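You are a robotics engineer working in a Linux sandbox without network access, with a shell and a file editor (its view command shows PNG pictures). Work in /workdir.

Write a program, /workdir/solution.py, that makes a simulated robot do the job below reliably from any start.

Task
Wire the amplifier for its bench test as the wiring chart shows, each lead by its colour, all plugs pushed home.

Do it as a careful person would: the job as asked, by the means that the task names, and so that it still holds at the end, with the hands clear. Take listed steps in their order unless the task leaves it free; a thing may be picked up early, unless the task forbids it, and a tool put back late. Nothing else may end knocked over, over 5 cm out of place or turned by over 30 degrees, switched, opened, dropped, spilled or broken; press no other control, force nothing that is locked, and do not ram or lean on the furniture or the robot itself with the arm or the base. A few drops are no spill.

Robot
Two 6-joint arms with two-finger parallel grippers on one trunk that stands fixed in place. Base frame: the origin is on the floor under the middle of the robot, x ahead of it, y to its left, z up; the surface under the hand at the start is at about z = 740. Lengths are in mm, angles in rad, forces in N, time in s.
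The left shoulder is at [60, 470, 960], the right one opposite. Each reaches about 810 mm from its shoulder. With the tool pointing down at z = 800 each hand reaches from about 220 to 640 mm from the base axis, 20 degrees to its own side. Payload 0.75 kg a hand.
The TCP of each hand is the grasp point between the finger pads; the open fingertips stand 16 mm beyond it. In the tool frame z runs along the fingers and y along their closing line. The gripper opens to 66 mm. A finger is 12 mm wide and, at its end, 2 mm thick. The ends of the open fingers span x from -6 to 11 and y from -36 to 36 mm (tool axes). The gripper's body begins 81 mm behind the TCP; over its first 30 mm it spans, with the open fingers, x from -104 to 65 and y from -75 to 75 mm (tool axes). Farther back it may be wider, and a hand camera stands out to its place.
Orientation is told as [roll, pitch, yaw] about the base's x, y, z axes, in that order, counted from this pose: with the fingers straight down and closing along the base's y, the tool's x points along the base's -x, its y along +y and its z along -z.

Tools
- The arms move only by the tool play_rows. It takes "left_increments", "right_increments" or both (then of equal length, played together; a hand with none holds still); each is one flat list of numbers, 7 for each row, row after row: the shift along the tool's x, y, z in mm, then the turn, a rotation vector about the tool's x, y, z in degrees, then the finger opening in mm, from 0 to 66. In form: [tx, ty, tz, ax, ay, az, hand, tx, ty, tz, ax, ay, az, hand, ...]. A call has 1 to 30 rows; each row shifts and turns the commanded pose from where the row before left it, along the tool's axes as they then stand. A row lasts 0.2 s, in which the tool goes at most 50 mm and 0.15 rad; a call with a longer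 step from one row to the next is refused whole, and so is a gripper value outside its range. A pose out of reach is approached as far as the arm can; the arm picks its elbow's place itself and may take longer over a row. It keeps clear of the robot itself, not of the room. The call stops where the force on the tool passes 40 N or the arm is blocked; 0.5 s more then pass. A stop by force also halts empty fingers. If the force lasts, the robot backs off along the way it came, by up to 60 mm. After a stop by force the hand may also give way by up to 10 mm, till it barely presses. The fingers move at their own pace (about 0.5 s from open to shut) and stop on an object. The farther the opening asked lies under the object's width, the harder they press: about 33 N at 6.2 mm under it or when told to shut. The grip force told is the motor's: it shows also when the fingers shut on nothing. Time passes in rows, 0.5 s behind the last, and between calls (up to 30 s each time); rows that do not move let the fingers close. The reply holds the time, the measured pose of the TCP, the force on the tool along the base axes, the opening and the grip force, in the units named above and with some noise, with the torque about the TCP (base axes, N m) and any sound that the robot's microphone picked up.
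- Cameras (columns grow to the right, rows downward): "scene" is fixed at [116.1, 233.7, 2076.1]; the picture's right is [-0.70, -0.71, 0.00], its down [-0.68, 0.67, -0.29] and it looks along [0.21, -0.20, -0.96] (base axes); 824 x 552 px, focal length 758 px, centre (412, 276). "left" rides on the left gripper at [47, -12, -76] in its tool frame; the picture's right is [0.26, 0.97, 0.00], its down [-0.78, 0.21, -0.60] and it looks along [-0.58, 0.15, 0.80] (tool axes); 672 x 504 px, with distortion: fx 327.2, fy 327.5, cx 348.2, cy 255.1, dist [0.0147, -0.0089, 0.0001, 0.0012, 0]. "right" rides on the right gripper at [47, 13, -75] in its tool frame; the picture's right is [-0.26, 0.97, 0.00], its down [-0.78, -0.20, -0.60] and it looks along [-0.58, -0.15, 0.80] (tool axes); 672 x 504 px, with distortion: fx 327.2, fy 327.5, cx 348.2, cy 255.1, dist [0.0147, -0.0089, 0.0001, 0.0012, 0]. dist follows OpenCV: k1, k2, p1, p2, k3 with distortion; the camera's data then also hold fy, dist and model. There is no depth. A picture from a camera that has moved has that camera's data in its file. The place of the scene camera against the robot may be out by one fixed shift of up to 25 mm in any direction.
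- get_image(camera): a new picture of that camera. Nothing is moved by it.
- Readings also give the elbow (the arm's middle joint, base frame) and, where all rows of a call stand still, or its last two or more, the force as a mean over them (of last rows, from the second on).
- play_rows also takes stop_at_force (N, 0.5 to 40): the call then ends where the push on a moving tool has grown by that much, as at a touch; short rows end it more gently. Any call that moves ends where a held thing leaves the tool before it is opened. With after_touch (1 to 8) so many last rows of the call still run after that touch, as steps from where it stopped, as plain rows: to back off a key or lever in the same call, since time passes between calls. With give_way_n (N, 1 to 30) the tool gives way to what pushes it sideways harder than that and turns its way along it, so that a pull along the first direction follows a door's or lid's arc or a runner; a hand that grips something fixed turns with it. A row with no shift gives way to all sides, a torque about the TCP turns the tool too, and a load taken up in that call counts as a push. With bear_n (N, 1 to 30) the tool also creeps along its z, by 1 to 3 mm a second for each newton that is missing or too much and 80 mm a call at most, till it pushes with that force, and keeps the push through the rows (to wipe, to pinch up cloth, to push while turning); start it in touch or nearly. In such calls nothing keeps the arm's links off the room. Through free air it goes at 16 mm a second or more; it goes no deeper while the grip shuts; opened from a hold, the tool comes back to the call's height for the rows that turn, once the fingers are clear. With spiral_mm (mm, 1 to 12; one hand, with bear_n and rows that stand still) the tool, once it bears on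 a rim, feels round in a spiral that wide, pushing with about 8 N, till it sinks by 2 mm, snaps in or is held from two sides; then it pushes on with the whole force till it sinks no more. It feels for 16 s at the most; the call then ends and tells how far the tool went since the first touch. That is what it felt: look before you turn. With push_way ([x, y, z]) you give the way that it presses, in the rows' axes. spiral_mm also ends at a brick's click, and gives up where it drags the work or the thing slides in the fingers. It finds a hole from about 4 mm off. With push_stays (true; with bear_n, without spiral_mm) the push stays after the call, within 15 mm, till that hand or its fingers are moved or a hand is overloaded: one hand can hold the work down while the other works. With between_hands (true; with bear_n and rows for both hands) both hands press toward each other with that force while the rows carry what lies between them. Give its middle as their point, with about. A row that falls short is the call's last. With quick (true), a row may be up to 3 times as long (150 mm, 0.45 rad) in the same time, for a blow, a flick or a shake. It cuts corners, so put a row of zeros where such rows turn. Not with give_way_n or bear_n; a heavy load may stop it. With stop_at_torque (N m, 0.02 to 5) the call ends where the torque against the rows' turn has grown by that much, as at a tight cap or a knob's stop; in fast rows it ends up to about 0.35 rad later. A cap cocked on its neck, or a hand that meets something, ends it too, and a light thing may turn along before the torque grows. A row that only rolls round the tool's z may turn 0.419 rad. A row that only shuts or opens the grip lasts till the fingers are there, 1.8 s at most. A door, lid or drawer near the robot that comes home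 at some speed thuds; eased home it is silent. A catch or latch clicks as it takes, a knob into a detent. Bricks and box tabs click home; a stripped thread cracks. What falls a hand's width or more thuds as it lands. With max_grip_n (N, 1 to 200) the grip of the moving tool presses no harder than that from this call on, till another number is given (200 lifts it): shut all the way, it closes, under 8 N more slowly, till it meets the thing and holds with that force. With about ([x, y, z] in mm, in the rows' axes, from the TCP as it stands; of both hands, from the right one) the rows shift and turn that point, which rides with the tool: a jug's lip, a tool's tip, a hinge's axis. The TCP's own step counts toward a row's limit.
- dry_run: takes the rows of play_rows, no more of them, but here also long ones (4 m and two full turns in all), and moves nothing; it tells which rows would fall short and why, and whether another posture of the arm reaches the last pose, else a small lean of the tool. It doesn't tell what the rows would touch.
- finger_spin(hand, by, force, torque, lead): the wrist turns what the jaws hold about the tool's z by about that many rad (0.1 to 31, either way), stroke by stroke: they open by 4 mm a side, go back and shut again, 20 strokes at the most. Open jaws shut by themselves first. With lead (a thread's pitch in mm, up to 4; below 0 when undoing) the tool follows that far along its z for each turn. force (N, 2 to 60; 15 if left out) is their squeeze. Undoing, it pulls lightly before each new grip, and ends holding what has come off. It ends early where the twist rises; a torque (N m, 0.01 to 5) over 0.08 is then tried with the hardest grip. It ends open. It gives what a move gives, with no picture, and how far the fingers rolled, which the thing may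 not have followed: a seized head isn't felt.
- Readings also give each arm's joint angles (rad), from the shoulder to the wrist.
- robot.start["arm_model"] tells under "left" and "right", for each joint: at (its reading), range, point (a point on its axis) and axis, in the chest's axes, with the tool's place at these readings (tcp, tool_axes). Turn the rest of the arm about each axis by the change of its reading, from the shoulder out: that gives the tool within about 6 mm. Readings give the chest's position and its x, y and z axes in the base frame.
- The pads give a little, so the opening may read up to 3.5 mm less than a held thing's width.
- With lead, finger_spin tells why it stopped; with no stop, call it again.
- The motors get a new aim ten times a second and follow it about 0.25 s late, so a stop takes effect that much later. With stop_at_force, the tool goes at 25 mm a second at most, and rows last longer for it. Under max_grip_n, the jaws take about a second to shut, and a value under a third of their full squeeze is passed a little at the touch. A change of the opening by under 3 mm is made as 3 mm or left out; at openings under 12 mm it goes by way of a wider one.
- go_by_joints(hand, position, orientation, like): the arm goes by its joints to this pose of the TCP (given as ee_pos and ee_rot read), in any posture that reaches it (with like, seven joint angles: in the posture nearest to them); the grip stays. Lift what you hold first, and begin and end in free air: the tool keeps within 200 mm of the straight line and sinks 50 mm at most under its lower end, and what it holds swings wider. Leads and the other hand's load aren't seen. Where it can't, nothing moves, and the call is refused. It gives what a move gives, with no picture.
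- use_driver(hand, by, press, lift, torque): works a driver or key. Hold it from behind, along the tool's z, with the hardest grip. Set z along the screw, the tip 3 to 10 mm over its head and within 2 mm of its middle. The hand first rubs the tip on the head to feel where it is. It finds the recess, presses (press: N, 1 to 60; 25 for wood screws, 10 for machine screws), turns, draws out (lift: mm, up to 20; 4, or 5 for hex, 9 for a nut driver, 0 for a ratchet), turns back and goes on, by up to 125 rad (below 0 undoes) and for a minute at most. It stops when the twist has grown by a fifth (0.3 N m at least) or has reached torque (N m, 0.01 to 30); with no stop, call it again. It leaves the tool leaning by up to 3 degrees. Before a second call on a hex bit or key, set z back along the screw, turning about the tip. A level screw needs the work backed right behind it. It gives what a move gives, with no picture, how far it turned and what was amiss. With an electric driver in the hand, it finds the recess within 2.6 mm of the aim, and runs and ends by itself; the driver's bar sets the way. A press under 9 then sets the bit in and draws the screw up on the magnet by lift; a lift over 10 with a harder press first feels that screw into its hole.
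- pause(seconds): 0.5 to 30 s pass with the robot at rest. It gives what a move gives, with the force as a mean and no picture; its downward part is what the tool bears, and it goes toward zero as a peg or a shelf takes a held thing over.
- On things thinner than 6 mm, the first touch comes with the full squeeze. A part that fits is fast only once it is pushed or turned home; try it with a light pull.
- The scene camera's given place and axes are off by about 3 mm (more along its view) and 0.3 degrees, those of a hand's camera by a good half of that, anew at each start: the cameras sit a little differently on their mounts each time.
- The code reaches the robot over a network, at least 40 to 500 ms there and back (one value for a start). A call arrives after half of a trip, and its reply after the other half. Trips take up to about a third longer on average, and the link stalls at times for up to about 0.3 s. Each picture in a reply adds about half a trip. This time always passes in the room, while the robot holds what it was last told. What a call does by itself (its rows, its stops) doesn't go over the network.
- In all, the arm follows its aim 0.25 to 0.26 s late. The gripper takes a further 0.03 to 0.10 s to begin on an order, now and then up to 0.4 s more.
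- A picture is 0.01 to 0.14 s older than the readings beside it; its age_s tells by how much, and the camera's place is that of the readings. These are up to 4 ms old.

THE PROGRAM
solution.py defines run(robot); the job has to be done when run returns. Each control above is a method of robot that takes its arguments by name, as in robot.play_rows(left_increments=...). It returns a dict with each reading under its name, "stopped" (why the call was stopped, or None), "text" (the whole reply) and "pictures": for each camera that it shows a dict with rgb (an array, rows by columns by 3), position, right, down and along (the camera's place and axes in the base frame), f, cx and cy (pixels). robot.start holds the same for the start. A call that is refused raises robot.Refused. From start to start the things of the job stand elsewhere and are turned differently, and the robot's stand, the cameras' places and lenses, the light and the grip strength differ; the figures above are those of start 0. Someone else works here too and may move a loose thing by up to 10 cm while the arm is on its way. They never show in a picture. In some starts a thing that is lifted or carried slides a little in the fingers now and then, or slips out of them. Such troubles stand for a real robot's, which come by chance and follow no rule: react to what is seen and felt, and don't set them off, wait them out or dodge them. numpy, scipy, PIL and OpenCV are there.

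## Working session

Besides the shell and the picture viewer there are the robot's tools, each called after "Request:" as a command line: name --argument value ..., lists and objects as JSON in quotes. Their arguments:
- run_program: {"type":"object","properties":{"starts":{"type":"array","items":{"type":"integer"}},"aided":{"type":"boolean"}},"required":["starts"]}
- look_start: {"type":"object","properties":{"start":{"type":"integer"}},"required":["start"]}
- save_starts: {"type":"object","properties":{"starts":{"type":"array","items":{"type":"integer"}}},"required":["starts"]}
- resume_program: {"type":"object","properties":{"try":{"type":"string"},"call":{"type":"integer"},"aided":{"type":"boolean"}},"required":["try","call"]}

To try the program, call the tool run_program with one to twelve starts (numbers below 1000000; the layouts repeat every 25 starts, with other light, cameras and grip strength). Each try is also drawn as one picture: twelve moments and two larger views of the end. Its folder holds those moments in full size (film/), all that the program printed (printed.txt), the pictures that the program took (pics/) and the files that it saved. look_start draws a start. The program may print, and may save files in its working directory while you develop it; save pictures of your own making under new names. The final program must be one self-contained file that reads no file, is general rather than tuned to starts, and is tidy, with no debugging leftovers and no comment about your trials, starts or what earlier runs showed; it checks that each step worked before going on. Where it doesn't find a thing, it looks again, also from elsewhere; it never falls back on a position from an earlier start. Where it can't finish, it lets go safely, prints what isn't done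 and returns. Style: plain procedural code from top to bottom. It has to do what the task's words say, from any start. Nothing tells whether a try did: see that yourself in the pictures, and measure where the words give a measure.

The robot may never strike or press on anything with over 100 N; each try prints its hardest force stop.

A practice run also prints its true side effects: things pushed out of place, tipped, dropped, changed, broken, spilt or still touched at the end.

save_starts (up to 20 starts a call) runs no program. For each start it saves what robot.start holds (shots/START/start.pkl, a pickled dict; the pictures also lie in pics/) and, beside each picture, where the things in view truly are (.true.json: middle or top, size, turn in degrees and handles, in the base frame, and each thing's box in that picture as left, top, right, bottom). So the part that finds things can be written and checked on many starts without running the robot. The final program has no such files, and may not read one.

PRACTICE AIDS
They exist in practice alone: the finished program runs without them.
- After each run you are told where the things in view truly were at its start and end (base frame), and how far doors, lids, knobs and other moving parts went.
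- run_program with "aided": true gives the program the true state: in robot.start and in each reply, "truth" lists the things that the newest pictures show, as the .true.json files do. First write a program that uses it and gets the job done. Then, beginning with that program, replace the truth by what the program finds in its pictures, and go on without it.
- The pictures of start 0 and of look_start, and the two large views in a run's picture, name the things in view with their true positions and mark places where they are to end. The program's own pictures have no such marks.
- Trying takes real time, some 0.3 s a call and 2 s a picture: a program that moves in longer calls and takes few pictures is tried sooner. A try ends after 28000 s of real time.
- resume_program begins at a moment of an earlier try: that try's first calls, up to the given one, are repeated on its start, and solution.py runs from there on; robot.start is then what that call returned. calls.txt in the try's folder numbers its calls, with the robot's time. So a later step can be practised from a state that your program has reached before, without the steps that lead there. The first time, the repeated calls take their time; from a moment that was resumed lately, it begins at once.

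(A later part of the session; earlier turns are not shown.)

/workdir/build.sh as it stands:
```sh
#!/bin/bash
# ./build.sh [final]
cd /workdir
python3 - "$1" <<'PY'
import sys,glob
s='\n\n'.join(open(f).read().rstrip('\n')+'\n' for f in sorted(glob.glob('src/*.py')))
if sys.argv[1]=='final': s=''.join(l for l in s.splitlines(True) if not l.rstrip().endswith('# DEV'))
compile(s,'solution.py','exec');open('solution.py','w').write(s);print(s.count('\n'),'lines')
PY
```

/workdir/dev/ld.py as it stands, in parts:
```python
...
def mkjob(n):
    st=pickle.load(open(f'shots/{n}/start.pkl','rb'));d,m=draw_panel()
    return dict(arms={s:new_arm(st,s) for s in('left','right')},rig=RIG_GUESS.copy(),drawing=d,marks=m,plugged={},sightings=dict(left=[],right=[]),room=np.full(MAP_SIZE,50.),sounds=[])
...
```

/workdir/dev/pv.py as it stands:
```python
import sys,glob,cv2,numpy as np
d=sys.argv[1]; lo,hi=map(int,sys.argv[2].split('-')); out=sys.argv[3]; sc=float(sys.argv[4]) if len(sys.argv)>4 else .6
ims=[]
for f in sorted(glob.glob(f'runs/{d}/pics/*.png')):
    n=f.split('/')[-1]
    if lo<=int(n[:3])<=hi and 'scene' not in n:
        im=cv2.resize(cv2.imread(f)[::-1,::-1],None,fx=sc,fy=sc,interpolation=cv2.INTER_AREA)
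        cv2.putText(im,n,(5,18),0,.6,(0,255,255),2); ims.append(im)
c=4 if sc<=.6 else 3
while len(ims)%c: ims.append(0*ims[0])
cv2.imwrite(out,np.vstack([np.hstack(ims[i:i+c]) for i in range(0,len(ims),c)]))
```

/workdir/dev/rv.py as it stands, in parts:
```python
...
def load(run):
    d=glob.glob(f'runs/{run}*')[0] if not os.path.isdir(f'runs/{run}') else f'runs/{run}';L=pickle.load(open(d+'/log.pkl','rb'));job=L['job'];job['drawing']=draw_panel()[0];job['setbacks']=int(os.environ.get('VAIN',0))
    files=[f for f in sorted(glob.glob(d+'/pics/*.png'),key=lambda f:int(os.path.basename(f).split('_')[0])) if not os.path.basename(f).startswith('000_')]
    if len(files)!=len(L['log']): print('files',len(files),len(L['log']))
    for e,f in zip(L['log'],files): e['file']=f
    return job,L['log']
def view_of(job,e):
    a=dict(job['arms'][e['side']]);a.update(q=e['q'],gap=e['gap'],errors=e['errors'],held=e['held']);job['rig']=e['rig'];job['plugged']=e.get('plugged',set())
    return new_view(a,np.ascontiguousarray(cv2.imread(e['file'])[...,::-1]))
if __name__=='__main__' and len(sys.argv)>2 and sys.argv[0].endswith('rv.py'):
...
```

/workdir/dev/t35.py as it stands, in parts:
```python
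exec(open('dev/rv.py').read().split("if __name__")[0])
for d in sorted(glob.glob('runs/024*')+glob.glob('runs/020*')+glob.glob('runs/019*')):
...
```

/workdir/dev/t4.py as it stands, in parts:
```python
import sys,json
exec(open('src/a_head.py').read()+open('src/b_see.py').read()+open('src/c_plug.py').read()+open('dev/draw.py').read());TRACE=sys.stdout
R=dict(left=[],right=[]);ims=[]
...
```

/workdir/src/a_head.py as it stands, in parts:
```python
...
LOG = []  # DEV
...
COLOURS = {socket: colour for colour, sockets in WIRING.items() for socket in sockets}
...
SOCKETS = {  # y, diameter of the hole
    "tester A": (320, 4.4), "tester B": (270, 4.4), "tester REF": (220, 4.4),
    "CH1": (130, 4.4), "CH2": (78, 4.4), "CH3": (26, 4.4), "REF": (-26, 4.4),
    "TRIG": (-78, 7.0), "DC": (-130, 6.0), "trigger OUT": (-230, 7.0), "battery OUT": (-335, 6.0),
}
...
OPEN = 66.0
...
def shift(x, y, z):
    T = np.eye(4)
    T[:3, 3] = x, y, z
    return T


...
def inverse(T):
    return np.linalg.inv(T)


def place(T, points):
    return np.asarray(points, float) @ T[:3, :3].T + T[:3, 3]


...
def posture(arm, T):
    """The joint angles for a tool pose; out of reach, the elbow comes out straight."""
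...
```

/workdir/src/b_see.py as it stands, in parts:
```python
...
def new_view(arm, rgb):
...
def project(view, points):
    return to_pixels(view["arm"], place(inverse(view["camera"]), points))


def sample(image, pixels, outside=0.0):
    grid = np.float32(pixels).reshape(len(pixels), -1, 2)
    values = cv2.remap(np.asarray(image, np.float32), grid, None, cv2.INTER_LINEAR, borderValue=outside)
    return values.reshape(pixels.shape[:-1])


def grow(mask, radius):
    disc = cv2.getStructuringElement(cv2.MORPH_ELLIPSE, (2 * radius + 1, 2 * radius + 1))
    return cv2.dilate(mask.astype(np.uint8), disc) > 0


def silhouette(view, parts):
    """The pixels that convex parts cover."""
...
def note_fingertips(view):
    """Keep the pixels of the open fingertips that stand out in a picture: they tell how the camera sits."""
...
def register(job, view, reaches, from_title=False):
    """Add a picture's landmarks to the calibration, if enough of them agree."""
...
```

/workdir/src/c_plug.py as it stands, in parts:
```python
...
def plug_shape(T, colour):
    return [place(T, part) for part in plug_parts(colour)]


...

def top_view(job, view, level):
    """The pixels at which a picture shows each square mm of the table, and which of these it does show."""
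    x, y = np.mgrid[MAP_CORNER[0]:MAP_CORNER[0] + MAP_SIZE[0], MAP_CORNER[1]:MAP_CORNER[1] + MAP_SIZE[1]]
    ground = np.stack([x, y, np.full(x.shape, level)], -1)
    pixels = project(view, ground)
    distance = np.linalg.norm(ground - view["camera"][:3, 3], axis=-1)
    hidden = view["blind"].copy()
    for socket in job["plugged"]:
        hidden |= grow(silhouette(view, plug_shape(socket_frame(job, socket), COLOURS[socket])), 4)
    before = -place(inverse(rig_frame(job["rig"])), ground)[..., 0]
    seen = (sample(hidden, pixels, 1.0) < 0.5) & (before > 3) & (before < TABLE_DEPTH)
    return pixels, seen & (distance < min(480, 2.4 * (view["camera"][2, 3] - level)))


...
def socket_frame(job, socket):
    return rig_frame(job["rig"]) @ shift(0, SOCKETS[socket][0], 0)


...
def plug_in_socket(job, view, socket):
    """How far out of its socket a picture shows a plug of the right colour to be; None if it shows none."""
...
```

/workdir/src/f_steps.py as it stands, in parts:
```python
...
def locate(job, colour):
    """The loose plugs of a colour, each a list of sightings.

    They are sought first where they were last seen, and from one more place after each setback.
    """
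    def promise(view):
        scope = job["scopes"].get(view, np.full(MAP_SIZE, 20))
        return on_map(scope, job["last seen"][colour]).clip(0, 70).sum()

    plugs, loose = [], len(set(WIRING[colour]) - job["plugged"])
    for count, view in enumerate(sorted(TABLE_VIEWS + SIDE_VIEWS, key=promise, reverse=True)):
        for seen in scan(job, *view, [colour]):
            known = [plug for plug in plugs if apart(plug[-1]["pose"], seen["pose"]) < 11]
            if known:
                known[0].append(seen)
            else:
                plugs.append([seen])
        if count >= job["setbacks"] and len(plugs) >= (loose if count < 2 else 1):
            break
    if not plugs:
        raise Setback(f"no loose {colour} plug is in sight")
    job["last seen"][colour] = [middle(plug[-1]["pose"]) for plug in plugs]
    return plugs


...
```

View /workdir/v/a.png

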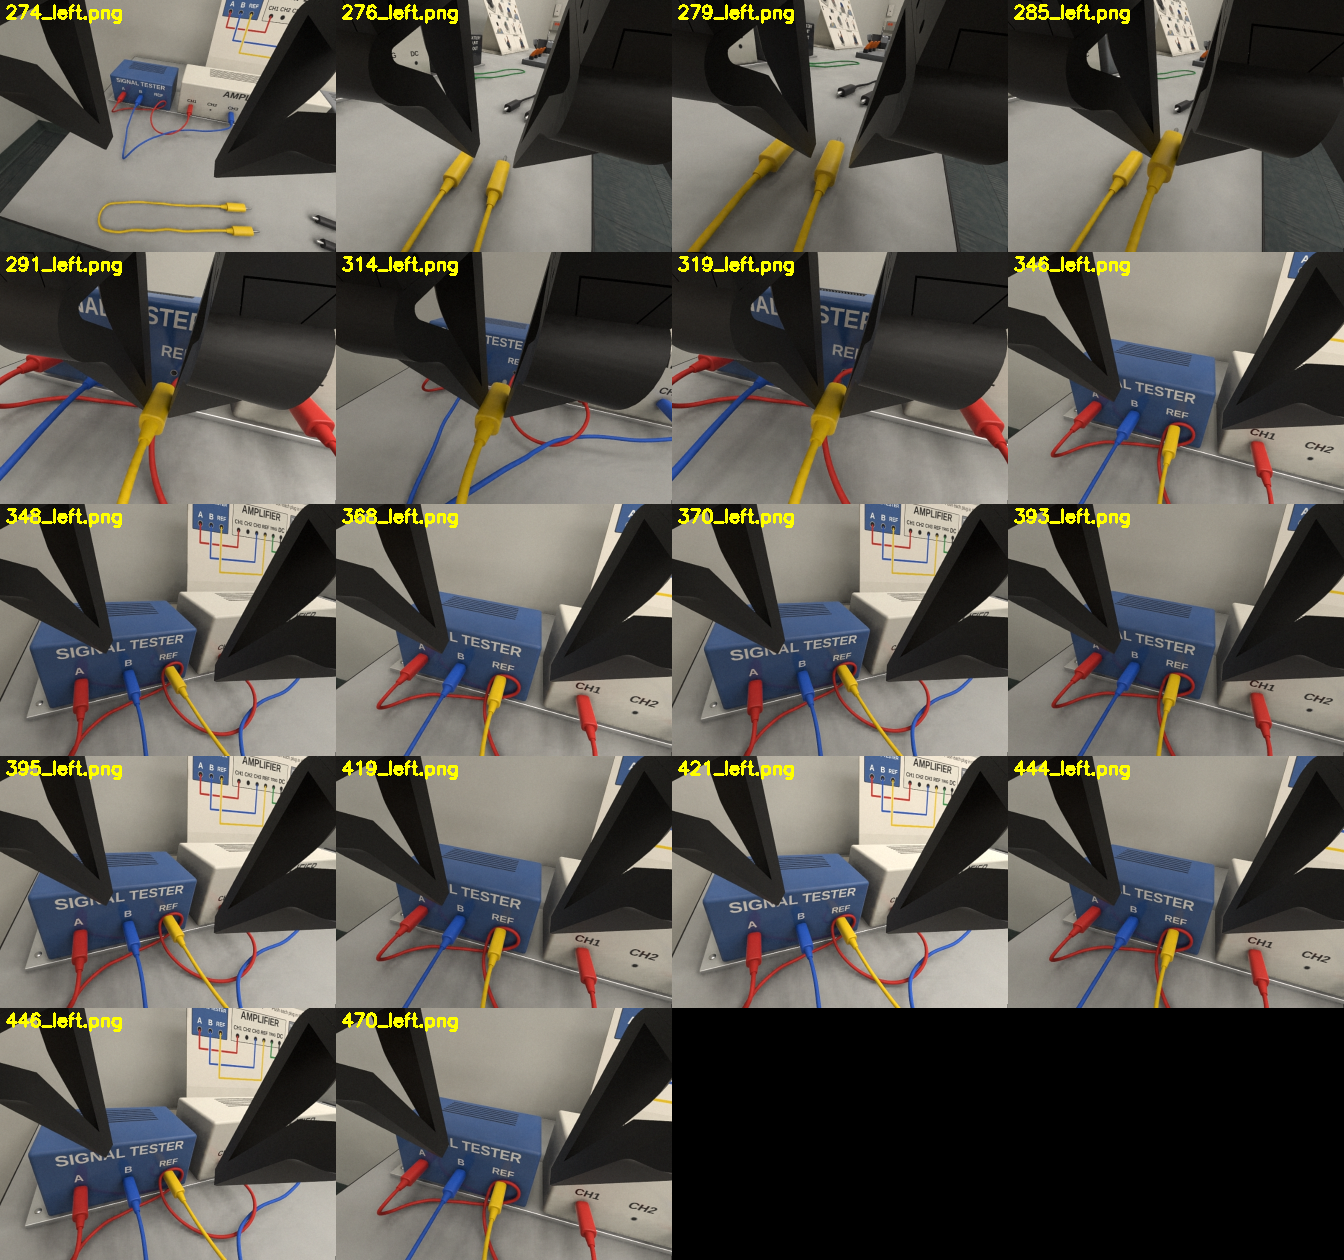

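```bash
cd /workdir && python3 dev/pv.py 027_start500005 295-400 v/a.png 0.5; python3 - <<'PY'
import cv2,numpy as np
d='runs/027_start500005/pics/'
ims=[cv2.imread(d+n)[::-1,::-1] for n in ('662_left.png','664_left.png','667_right.png','669_right.png')]
cv2.imwrite('v/b.png',np.vstack([np.hstack(ims[:2]),np.hstack(ims[2:])]))
PY
cat dev/mk_res.py
```

```text
# python3 dev/mk_res.py RUN PICINDEX socket,socket  -> solution.py that goes on from that moment
import pickle,base64,numpy as np,os,sys
os.system('./build.sh')
L=pickle.load(open(f'/workdir/runs/{sys.argv[1]}/log.pkl','rb'))
j=L['job'];e=L['log'][int(sys.argv[2])]
seen={c:[] for c in ('red','blue','yellow','green','black')}
for x in L['log'][:17]:
    for c,T in x.get('fits',[]): seen[c]=[T[:3,3]]+seen[c][:1]
d=dict(rig=j['rig'],sightings=j['sightings'],arms=j['arms'],plugged=e['plugged'],seen=seen,side=e['side'])
s=open('/workdir/solution.py').read()
s+='''

import base64
DATA = pickle.loads(base64.b64decode(%r))
def new_arm(start, side):
    arm = DATA["arms"][side]
    tool = read_tool(start, side)
    arm.update(aim=tool, q=posture(arm, tool), gap=start[side + "_finger_gap"], adrift=True, caught=False, held=None, parked=side != DATA["side"])
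    arm["taken at"] = None
    return arm
def work(job):
    job.update(rig=DATA["rig"], sightings=DATA["sightings"], plugged=DATA["plugged"], handled=0)
    job["last seen"] = DATA["seen"]
    for socket in %r:
        for _ in range(TRIES):
            if socket not in job["plugged"]:
                attempt(job, wire, socket)
    for arm in job["arms"].values():
        attempt(job, park, arm)
''' % (base64.b64encode(pickle.dumps(d,protocol=4)), sys.argv[3].split(','))
open('/workdir/solution.py','w').write(s)
```

View /workdir/v/a.png

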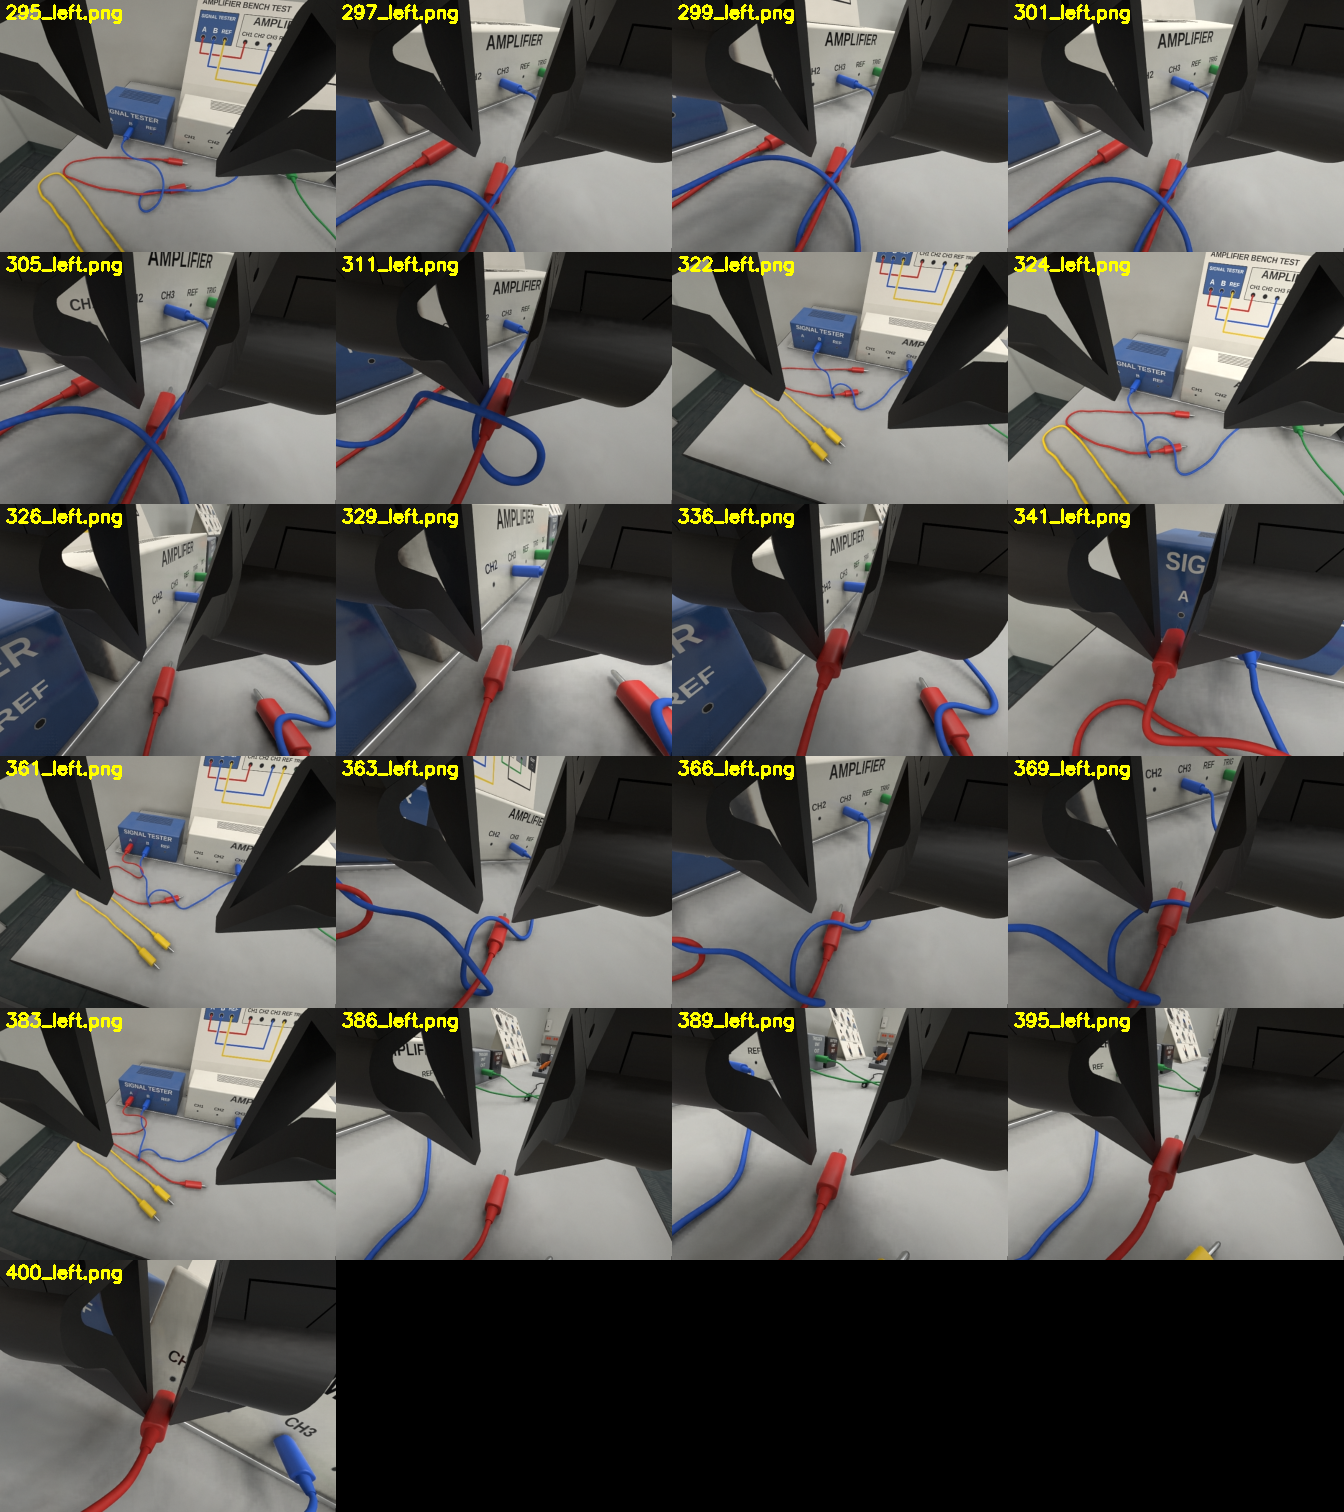

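View /workdir/v/b.png

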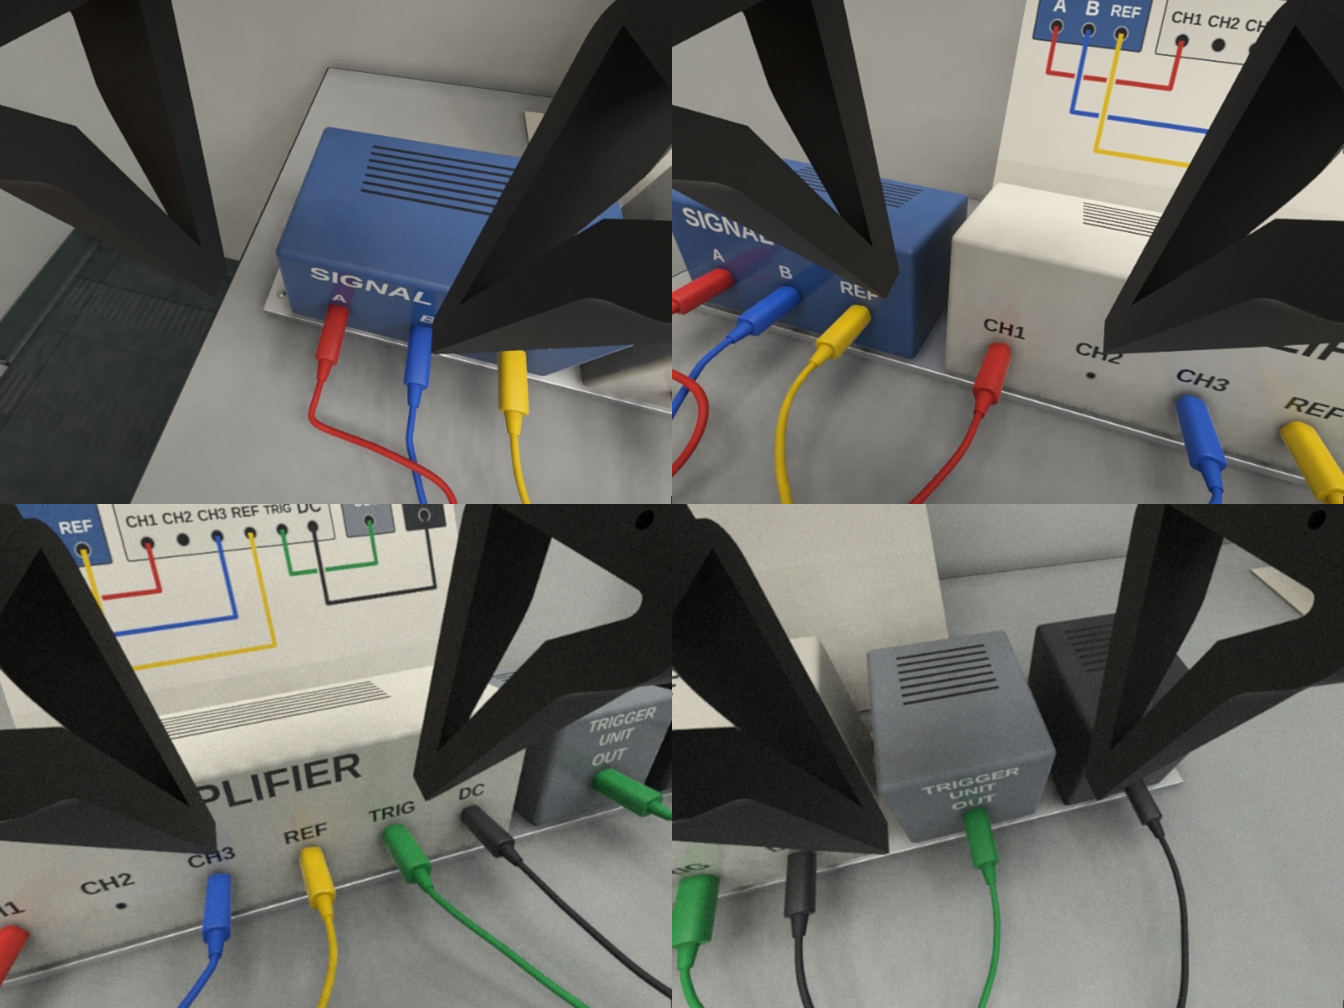

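```bash
cd /workdir && cat runs/027_start700007/pics/274_left.json; echo; cat dev/ld.py; grep -n go_by runs/027_start700007/calls.txt | tr '\n' ';'; echo; awk '$3=="s" && $4=="get_image"{printf "%s ",$1}' runs/027_start700007/calls.txt; echo; sed -n 283,312p runs/027_start700007/calls.txt | tr '\n' ';'; ls shots | tr '\n' ' '; grep -h "in socket" runs/024_start*/trace.txt runs/020_start*/trace.txt | head -5
```

```text
{"position": [192.5, 20.1, 1053.5], "right": [-0.2226, 0.971, -0.0873], "down": [0.6679, 0.2171, 0.7119], "along": [0.7102, 0.1002, -0.6968], "f": 327.2, "cx": 348.2, "cy": 255.1, "fy": 327.5, "dist": [0.0147, -0.0089, 0.0001, 0.0012, 0], "model": "radial", "age_s": 0.033}
import sys,json,glob
exec(''.join(open(f).read()+'\n\n' for f in sorted(glob.glob('src/*.py')))+open('dev/draw.py').read());TRACE=sys.stdout
def mkjob(n):
    st=pickle.load(open(f'shots/{n}/start.pkl','rb'));d,m=draw_panel()
    return dict(arms={s:new_arm(st,s) for s in('left','right')},rig=RIG_GUESS.copy(),drawing=d,marks=m,plugged={},sightings=dict(left=[],right=[]),room=np.full(MAP_SIZE,50.),sounds=[])
def truth(n):
    th={}
    for c in ['scene','left','right']:
        for t in json.load(open(f'shots/{n}/pics/000_{c}.true.json'))['things']: th[(t['name'],tuple(t['centre']))]=t
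    return list(th.values())
1:1 1.1 s go_by_joints;3:3 4.0 s go_by_joints;304:304 396.4 s go_by_joints;349:349 446.7 s go_by_joints;451:451 563.2 s go_by_joints;694:694 862.0 s go_by_joints;817:817 1000.9 s go_by_joints;871:871 1067.3 s go_by_joints;993:993 1204.7 s go_by_joints;1023:1023 1244.0 s go_by_joints;1069:1069 1295.2 s go_by_joints;1163:1163 1400.0 s go_by_joints;1165:1165 1403.8 s go_by_joints;
5 7 9 11 13 15 18 20 22 24 26 28 30 32 34 37 39 41 43 46 52 57 77 80 83 96 98 101 107 112 131 133 136 149 152 155 161 166 185 187 190 203 206 209 215 220 238 240 243 249 254 276 281 306 308 327 329 351 353 376 378 400 402 425 427 449 453 456 459 462 468 473 494 496 499 505 510 532 534 537 543 548 574 576 579 585 590 612 614 617 623 628 649 651 653 675 677 696 698 720 722 743 745 768 770 793 795 819 821 823 826 828 830 852 854 873 875 897 899 921 923 945 947 969 971 995 997 999 1002 1004 1006 1025 1027 1049 1051 1071 1073 1095 1097 1119 1121 1144 1146 1167 1169 1171 
283 373.5 s play_rows;284 374.5 s play_rows;285 375.5 s play_rows;286 376.5 s play_rows;287 377.5 s play_rows;288 378.5 s play_rows;289 379.5 s play_rows;290 380.5 s play_rows;291 381.5 s play_rows;292 382.5 s play_rows;293 383.5 s play_rows;294 384.5 s play_rows;295 385.5 s play_rows;296 386.5 s play_rows;297 387.5 s play_rows;298 388.5 s play_rows;299 389.5 s play_rows;300 391.4 s play_rows;301 393.0 s play_rows;302 394.2 s play_rows;303 395.6 s play_rows;304 396.4 s go_by_joints;305 397.4 s play_rows;306 397.5 s get_image;307 399.8 s play_rows;308 399.9 s get_image;309 402.4 s play_rows;310 403.6 s play_rows;311 404.6 s play_rows;312 405.6 s play_rows;0 1 10 11 12 13 14 15 16 17 18 19 2 20 21 22 23 24 3 4 5 6 7 8 9    in socket tester B [-0.2 -0.  -0.3] agree 0.94
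   in socket tester A [-0.4 -0.4 -1.3] agree 0.92
   in socket tester REF [-0.1  0.  -0.1] agree 1.00
   in socket CH1 [ 0.1 -0.1 -0.7] agree 1.00
   in socket CH3 [ 0.  -0.5 -0.6] agree 1.00
```

Request:
save_starts --starts '[700007,500005,107]'

```text
shots/700007: start.pkl, pics/000_scene.true.json, pics/000_right.true.json, pics/000_left.true.json
shots/500005: start.pkl, pics/000_scene.true.json, pics/000_right.true.json, pics/000_left.true.json
shots/107: start.pkl, pics/000_scene.true.json, pics/000_right.true.json, pics/000_left.true.json
```

```bash
cd /workdir && cat > dev/replay.py <<'PY'
# rebuild a job from the pictures of a run made with the final build
exec(open('dev/ld.py').read())
def picview(job,f,gap=OPEN):
    side='left' if 'left' in os.path.basename(f) else 'right';arm=job['arms'][side];p=json.load(open(f[:-4]+'.json'))
    cam=shift(*p['position']);cam[:3,:3]=Rotation.from_matrix(np.transpose([p['right'],p['down'],p['along']])).as_matrix()
    arm['q']=posture(arm,cam@inverse(arm['mount']));arm['gap']=gap
    rgb=np.ascontiguousarray(cv2.imread(f)[...,::-1]);v=new_view(arm,rgb);v['rgb']=rgb
    return v
def files_of(run): return [f for f in sorted(glob.glob(f'runs/{run}/pics/*.png'),key=lambda f:int(os.path.basename(f).split('_')[0])) if not os.path.basename(f).startswith('000_')]
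def replay(run,start):
    cache=f'runs/{run}/replay.pkl'
    if os.path.exists(cache): return pickle.load(open(cache,'rb'))
    job=mkjob(start);job['plugged']=set();job['setbacks']=0
    for f in files_of(run)[:12]:
        v=picview(job,f);count=len(job['sightings'][v['arm']['side']]);note_fingertips(v)
        if not (count and register(job,v,(12,8,4) if count<3 else (6,4))): register(job,v,(12,8,4),from_title=True)
    for f in files_of(run)[12:17]:
        v=picview(job,f);note_fingertips(v);register(job,v,(4,))
    pickle.dump(job,open(cache,'wb'));return job
PY
cat > dev/t40.py <<'PY'
exec(open('dev/replay.py').read())
LOG.append({})
job=replay('027_start500005',500005);job['plugged']=set(COLOURS)
for n in ('662_left','664_left','667_right','669_right'):
    v=picview(job,f'runs/027_start500005/pics/{n}.png');register(job,v,(4,));print(n)
    for s in COLOURS:
        if np.linalg.norm(socket_frame(job,s)[:3,3]-v['camera'][:3,3])<270: plug_in_socket(job,v,s)
job=replay('027_start700007',700007)
PY
python3 dev/t40.py | grep -v "tips\|title"; python3 - <<'PY'
import glob,re,numpy as np,collections
d=collections.defaultdict(list)
for f in glob.glob('/workdir/runs/02[04]_start*/trace.txt'):
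    for l in open(f):
        m=re.match(r'\s+in socket (.*) \[(.*)\] agree (.*)',l)
        if m:
            v=np.array(m[2].split(),float)
            if float(m[3])>.4 and np.hypot(*v[1:])<4: d[m[1]].append(-v[0])
for k,v in d.items(): print(k,len(v),'mean %.2f sd %.2f'%(np.mean(v),np.std(v)),np.sort(v)[-6:])
PY
```

```text
   marks 13 good 13 median 0.10 rig [ 560.7 -106.2  778.     0.6] [-0.2 -0.3 -0.3 -0.  -1.5 -1.1  0.1  0.  -0.  -0. ] [ 0. -0. -0.]
   marks 8 good 8 median 0.15 rig [ 563.3 -107.   778.1    0.4] [-0.2 -0.   0.2  1.1 -2.1 -1.9  0.1 -0.   0.  -0. ] [ 0.  -0.1  0. ]
   marks 12 good 12 median 0.15 rig [ 565.8 -108.   778.     0.4] [-0.2  0.2 -0.   1.2 -2.1 -2.1  0.1  0.   0.   0.1] [-0.  0.  2.]
   marks 9 good 9 median 0.41 rig [ 564.4 -105.9  778.3    0.5] [-0.2  0.2  0.1  1.1 -2.  -2.5  0.1  0.   0.1  0.1] [0.7 0.7 0.6]
   marks 10 good 10 median 0.16 rig [ 565.2 -107.9  778.     0.3] [-0.2  0.1 -0.   1.1 -2.1 -2.   0.1 -0.1  0.  -0.1] [0.  0.1 2. ]
   marks 7 good 7 median 0.09 rig [ 565.1 -107.9  778.     0.3] [-0.2  0.1 -0.   1.1 -2.1 -2.   0.1 -0.1  0.  -0.1] [0.  0.1 2. ]
   marks 19 good 19 median 0.15 rig [ 559.6 -112.6  778.    -0.2] [-0.  -0.   0.2 -0.7 -0.  -1.6  0.  -0.   0.  -0. ] [-0.1  0.   0. ]
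   marks 12 good 12 median 0.12 rig [ 560.8 -111.4  778.1   -0.2] [-0.3  0.2 -0.5 -0.1  0.1 -2.6  0.1  0.   0.  -0.1] [-0.5 -0.1  0.2]
   marks 11 good 11 median 0.22 rig [ 560.8 -111.4  778.2   -0.2] [-0.4  0.4 -0.5  0.  -0.  -2.7  0.2 -0.  -0.  -0.1] [-0.1  0.6 -0. ]
   marks 5 good 5 median 0.33 rig [ 560.6 -111.5  778.2   -0.2] [-0.4  0.3 -0.5  0.  -0.  -2.7  0.2 -0.1  0.  -0.1] [-0.   0.6 -0.2]
   marks 7 good 7 median 0.23 rig [ 559.  -113.2  778.6   -0.3] [-0.4  0.4 -0.6  0.1  0.2 -2.8  0.2 -0.1  0.1 -0.1] [-0.8  1.  -2. ]
   marks 9 good 9 median 0.32 rig [ 558.9 -113.4  778.8   -0.4] [-0.4  0.4 -0.6  0.1  0.2 -2.8  0.2 -0.2  0.1 -0.2] [-0.8  1.1 -2. ]
   marks 10 good 10 median 0.23 rig [ 559.2 -113.3  779.    -0.3] [-0.5  0.3 -0.7  0.1  0.1 -2.8  0.1 -0.3 -0.2 -0.2] [-0.8  0.9 -2.1]
   marks 6 good 6 median 0.18 rig [ 559.2 -113.2  779.1   -0.3] [-0.5  0.3 -0.7  0.   0.1 -2.8  0.2 -0.3 -0.2 -0.2] [-0.8  0.9 -2.1]
   marks 9 good 9 median 0.19 rig [ 559.2 -113.2  779.1   -0.3] [-0.5  0.3 -0.7  0.1  0.1 -2.8  0.1 -0.3 -0.2 -0.2] [-0.8  0.9 -2.1]
   marks 10 good 10 median 0.12 rig [ 559.1 -113.1  779.1   -0.3] [-0.8 -0.1 -0.   1.2 -2.1 -2.   0.  -0.1 -0.  -0.1] [-0.   0.1  2.1]
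   marks 6 good 6 median 0.27 rig [ 559.2 -113.2  779.1   -0.3] [-0.8 -0.1 -0.   1.2 -2.1 -2.   0.  -0.1 -0.  -0.1] [-0.   0.1  2.1]
   marks 2 good 2 median 0.28 rig [ 559.2 -113.2  779.1   -0.3] [-0.8 -0.1 -0.   1.2 -2.1 -1.9 -0.  -0.1 -0.  -0.1] [-0.   0.1  2.1]
662_left
   in socket tester A [ 0.4 -0.1 -1.2] agree 1.00
   in socket tester B [ 0.8 -0.6 -0.5] agree 0.95
   in socket tester REF [ 0.8 -0.3 -0. ] agree 0.71
   marks 6 good 6 median 0.43 rig [ 559.2 -113.2  779.2   -0.3] [-0.8 -0.2 -0.   1.2 -2.1 -2.  -0.  -0.1 -0.1 -0.1] [-0.  0.  2.]
664_left
   in socket CH1 [ 0.5  0.2 -0.5] agree 1.00
   in socket tester B [ 0.5  0.4 -0.2] agree 1.00
   in socket CH3 [-1.2 -0.1 -0.1] agree 1.00
   in socket tester REF [ 0.8  0.7 -0.7] agree 1.00
   in socket REF [ 0.3 -0.2  0.1] agree 0.94
   marks 10 good 10 median 0.21 rig [ 558.8 -113.5  779.2   -0.3] [-0.4  0.2 -0.6  0.1  0.1 -2.8  0.1 -0.2 -0.1 -0.3] [-0.7  0.8 -2.2]
667_right
   in socket CH1 [ 0.6 -0.1  0.1] agree 0.48
   in socket CH3 [-0.8  0.2 -0.6] agree 1.00
   in socket REF [ 1.  -0.5 -1.1] agree 0.99
   in socket TRIG [ 0.1 -0.6 -0.5] agree 0.99
   in socket DC [ 0.5 -0.4 -0.4] agree 1.00
   marks 3 good 3 median 0.51 rig [ 559.  -113.4  779.3   -0.3] [-0.4  0.2 -0.6  0.1  0.1 -2.8  0.1 -0.2 -0.1 -0.2] [-0.7  0.8 -2.2]
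669_right
   in socket trigger OUT [ 0.5  0.1 -0.7] agree 0.96
   in socket TRIG [ 1.1  0.2 -1. ] agree 0.89
   in socket battery OUT [ 0.8 -0.2  0. ] agree 1.00
   in socket DC [ 1.1 -0.4  0. ] agree 1.00
   marks 16 good 16 median 0.17 rig [ 537.5 -124.8  778.    -1.8] [ 0.1 -0.1  0.1 -0.5  1.4  1.1  0.  -0.  -0.   0. ] [-0.   0.1 -0. ]
   marks 7 good 7 median 0.11 rig [ 542.6 -113.   778.    -0. ] [-0.1 -0.2  0.4 -0.5  2.6 -0.5 -0.  -0.   0.   0. ] [-0.   0.1  0. ]
   marks 13 good 13 median 0.20 rig [ 540.5 -110.3  778.1   -0.2] [-0.  -0.5  0.8 -1.   2.7 -0.   0.2  0.   0.   0.3] [-0.3  0.6  0.8]
   marks 8 good 8 median 0.38 rig [ 542.5 -114.9  778.3   -0.6] [-0.  -0.2  0.3 -0.8  2.7  0.2  0.   0.1  0.1  0.4] [-0.6  0.3  2. ]
   marks 10 good 10 median 0.22 rig [ 542.4 -113.2  778.6   -0.4] [-0.  -0.2  0.4 -0.8  2.7  0.   0.1  0.   0.1  0.5] [-0.6  0.4  1.5]
   marks 7 good 7 median 0.29 rig [ 541.8 -113.5  778.7   -0.5] [-0.  -0.4  0.3 -0.9  2.7  0.3  0.  -0.1  0.2  0.4] [-0.7  0.3  1.7]
   marks 17 good 17 median 0.11 rig [ 548.5 -108.   778.7    0.2] [ 0.5 -0.1 -0.5 -0.5  0.9  1.2  0.   0.1  0.   0. ] [ 0.2  0.  -0.1]
   marks 11 good 11 median 0.14 rig [ 549.  -107.7  778.6    0.3] [ 0.6 -0.3  0.  -1.2  0.5  2.  -0.1  0.  -0.   0.1] [ 0.7  0.1 -0.2]
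   marks 10 good 10 median 0.18 rig [ 549.7 -107.4  778.8    0.4] [ 1.   0.   0.  -1.3  0.5  2.2 -0.  -0.  -0.1  0.1] [-0.4  2.6  1.7]
   marks 4 good 4 median 0.25 rig [ 549.5 -107.5  778.8    0.4] [ 1.   0.   0.  -1.3  0.5  2.3 -0.  -0.  -0.   0. ] [-0.4  2.6  1.6]
   marks 7 good 7 median 0.20 rig [ 550.5 -106.5  778.6    0.4] [ 1.  -0.1 -0.  -1.3  0.3  2.3 -0.1 -0.1 -0.1 -0.1] [0.1 2.3 2.7]
   marks 9 good 9 median 0.21 rig [ 550.3 -106.5  778.5    0.4] [ 1.  -0.1 -0.  -1.3  0.3  2.3 -0.1 -0.1 -0.2 -0.1] [0.  2.2 2.7]
   marks 9 good 9 median 0.16 rig [ 550.2 -106.6  778.4    0.4] [ 1.  -0.1  0.  -1.3  0.3  2.3 -0.1 -0.1 -0.1 -0.1] [0.  2.3 2.7]
   marks 6 good 6 median 0.28 rig [ 550.3 -106.5  778.4    0.4] [ 1.  -0.1  0.  -1.3  0.3  2.3 -0.  -0.1 -0.1 -0.1] [0.1 2.3 2.7]
   marks 9 good 9 median 0.15 rig [ 550.3 -106.5  778.4    0.4] [ 1.  -0.1 -0.  -1.3  0.3  2.3 -0.  -0.1 -0.1 -0.1] [0.1 2.3 2.7]
   marks 10 good 10 median 0.19 rig [ 550.5 -106.7  778.5    0.4] [ 0.8 -0.2  0.2 -0.9  2.7  0.3  0.1 -0.1  0.2  0.4] [-0.7  0.2  1.6]
   marks 6 good 6 median 0.20 rig [ 550.5 -106.7  778.5    0.4] [ 0.8 -0.2  0.2 -0.9  2.7  0.3  0.1 -0.1  0.1  0.4] [-0.7  0.2  1.6]
tester B 26 mean -0.47 sd 0.41 [-0.1 -0.   0.1  0.1  0.2  0.2]
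tester A 25 mean -0.17 sd 0.45 [0.1 0.4 0.4 0.4 0.6 0.7]
tester REF 25 mean -0.60 sd 0.50 [-0.2 -0.1 -0.1  0.1  0.2  0.6]
CH1 27 mean -0.11 sd 0.39 [0.2 0.3 0.3 0.3 0.4 1.2]
CH3 28 mean -0.02 sd 0.45 [0.4 0.4 0.5 0.6 0.7 1.2]
DC 24 mean -0.04 sd 0.38 [0.2 0.4 0.4 0.6 0.6 0.8]
TRIG 25 mean -0.25 sd 0.35 [-0.1  0.   0.   0.1  0.1  1.1]
REF 25 mean -0.49 sd 0.32 [-0.2 -0.2 -0.2 -0.1 -0.1  0.1]
battery OUT 26 mean -0.15 sd 0.49 [0.2 0.2 0.2 0.5 0.7 1. ]
trigger OUT 26 mean -0.34 sd 0.31 [-0.1 -0.1  0.   0.   0.   0.4]
```

```bash
cd /workdir && cat >> src/c_plug.py <<'PY'


def is_draped(job, view, socket):
    """Whether a picture shows a cord so near an empty socket that a plug would pinch it; None if it can't tell."""
    y, z = np.mgrid[-11:12, -22:11]
    pixels = project(view, place(socket_frame(job, socket), np.stack([0 * y, y, z], -1)))
    if sample(hidden_in(job, view), pixels, 1.0).mean() > 0.02:
        return None
    colours = np.stack([sample(channel, pixels) for channel in np.moveaxis(view["balanced"], -1, 0)], -1)
    front = np.median(colours, (0, 1))
    odd = np.linalg.norm(colours - front, axis=-1) > 12 + 0.3 * np.linalg.norm(front)
    view.setdefault("drape", {})[socket] = (odd & (np.hypot(y, z) > SOCKETS[socket][1] / 2 + 3)).sum(), colours  # DEV
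    return (odd & (np.hypot(y, z) > SOCKETS[socket][1] / 2 + 3)).sum() > 25
PY
python3 - <<'PY'
def sub(f,a,b):
    s=open(f).read(); assert s.count(a)==1,(f,a,s.count(a)); open(f,'w').write(s.replace(a,b))
sub('src/c_plug.py','''    hidden = view["blind"].copy()
    for socket in job["plugged"]:
        hidden |= grow(silhouette(view, plug_shape(socket_frame(job, socket), COLOURS[socket])), 4)
    before''','''    before''')
sub('src/c_plug.py','seen = (sample(hidden, pixels, 1.0) < 0.5)','seen = (sample(hidden_in(job, view), pixels, 1.0) < 0.5)')
sub('src/c_plug.py','def top_view(','''def hidden_in(job, view):
    """The pixels that the fingers and the plugs in the sockets cover."""
    parts = [part for socket in job["plugged"] for part in plug_shape(socket_frame(job, socket), COLOURS[socket])]
    return view["blind"] | grow(silhouette(view, parts), 4)


def top_view(''')
s=open('dev/rv.py').read()
open('dev/rv.py','w').write(s.replace("    return new_view(a,np.ascontiguousarray(cv2.imread(e['file'])[...,::-1]))","    rgb=np.ascontiguousarray(cv2.imread(e['file'])[...,::-1]);v=new_view(a,rgb);v['rgb']=rgb;return v"))
PY
cat > dev/t41.py <<'PY'
exec(open('dev/rv.py').read())
rows=[]
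for run in sorted(glob.glob('runs/02[04]_start*')):
    run=os.path.basename(run);job,G=load(run)
    for i,e in enumerate(G):
        if i>=17 and (e['tag'] or '').startswith(('scan','inspect')):
            v=view_of(job,e)
            for s in SOCKETS:
                c=place(inverse(socket_frame(job,s)),v['camera'][:3,3])
                if s not in job['plugged'] and np.linalg.norm(c)<430 and -c[0]>.45*np.linalg.norm(c) and is_draped(job,v,s) is not None:
                    rows.append((v['drape'][s][0],run,i,s,v['drape'][s][1]))
rows.sort(key=lambda r:-r[0]);print(len(rows),[int(r[0]) for r in rows[:80]])
ims=[]
for r in rows[:48]:
    im=cv2.resize(np.clip(r[4].transpose(1,0,2)[::-1,::-1],0,255).astype(np.uint8)[...,::-1],(138,198),interpolation=cv2.INTER_CUBIC)
    for k,t in enumerate((f"{r[0]} {r[3]}",f"{r[1][:3]}_{r[1][9:]} {r[2]}")): cv2.putText(im,t,(2,12+k*180),0,.42,(0,255,255),1)
    ims.append(im)
cv2.imwrite('v/a.png',np.vstack([np.hstack(ims[i:i+12]) for i in range(0,48,12)]))
PY
python3 dev/t41.py
```

```text
706 [258, 233, 176, 145, 135, 108, 89, 66, 34, 10, 4, 1, 0, 0, 0, 0, 0, 0, 0, 0, 0, 0, 0, 0, 0, 0, 0, 0, 0, 0, 0, 0, 0, 0, 0, 0, 0, 0, 0, 0, 0, 0, 0, 0, 0, 0, 0, 0, 0, 0, 0, 0, 0, 0, 0, 0, 0, 0, 0, 0, 0, 0, 0, 0, 0, 0, 0, 0, 0, 0, 0, 0, 0, 0, 0, 0, 0, 0, 0, 0]
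```

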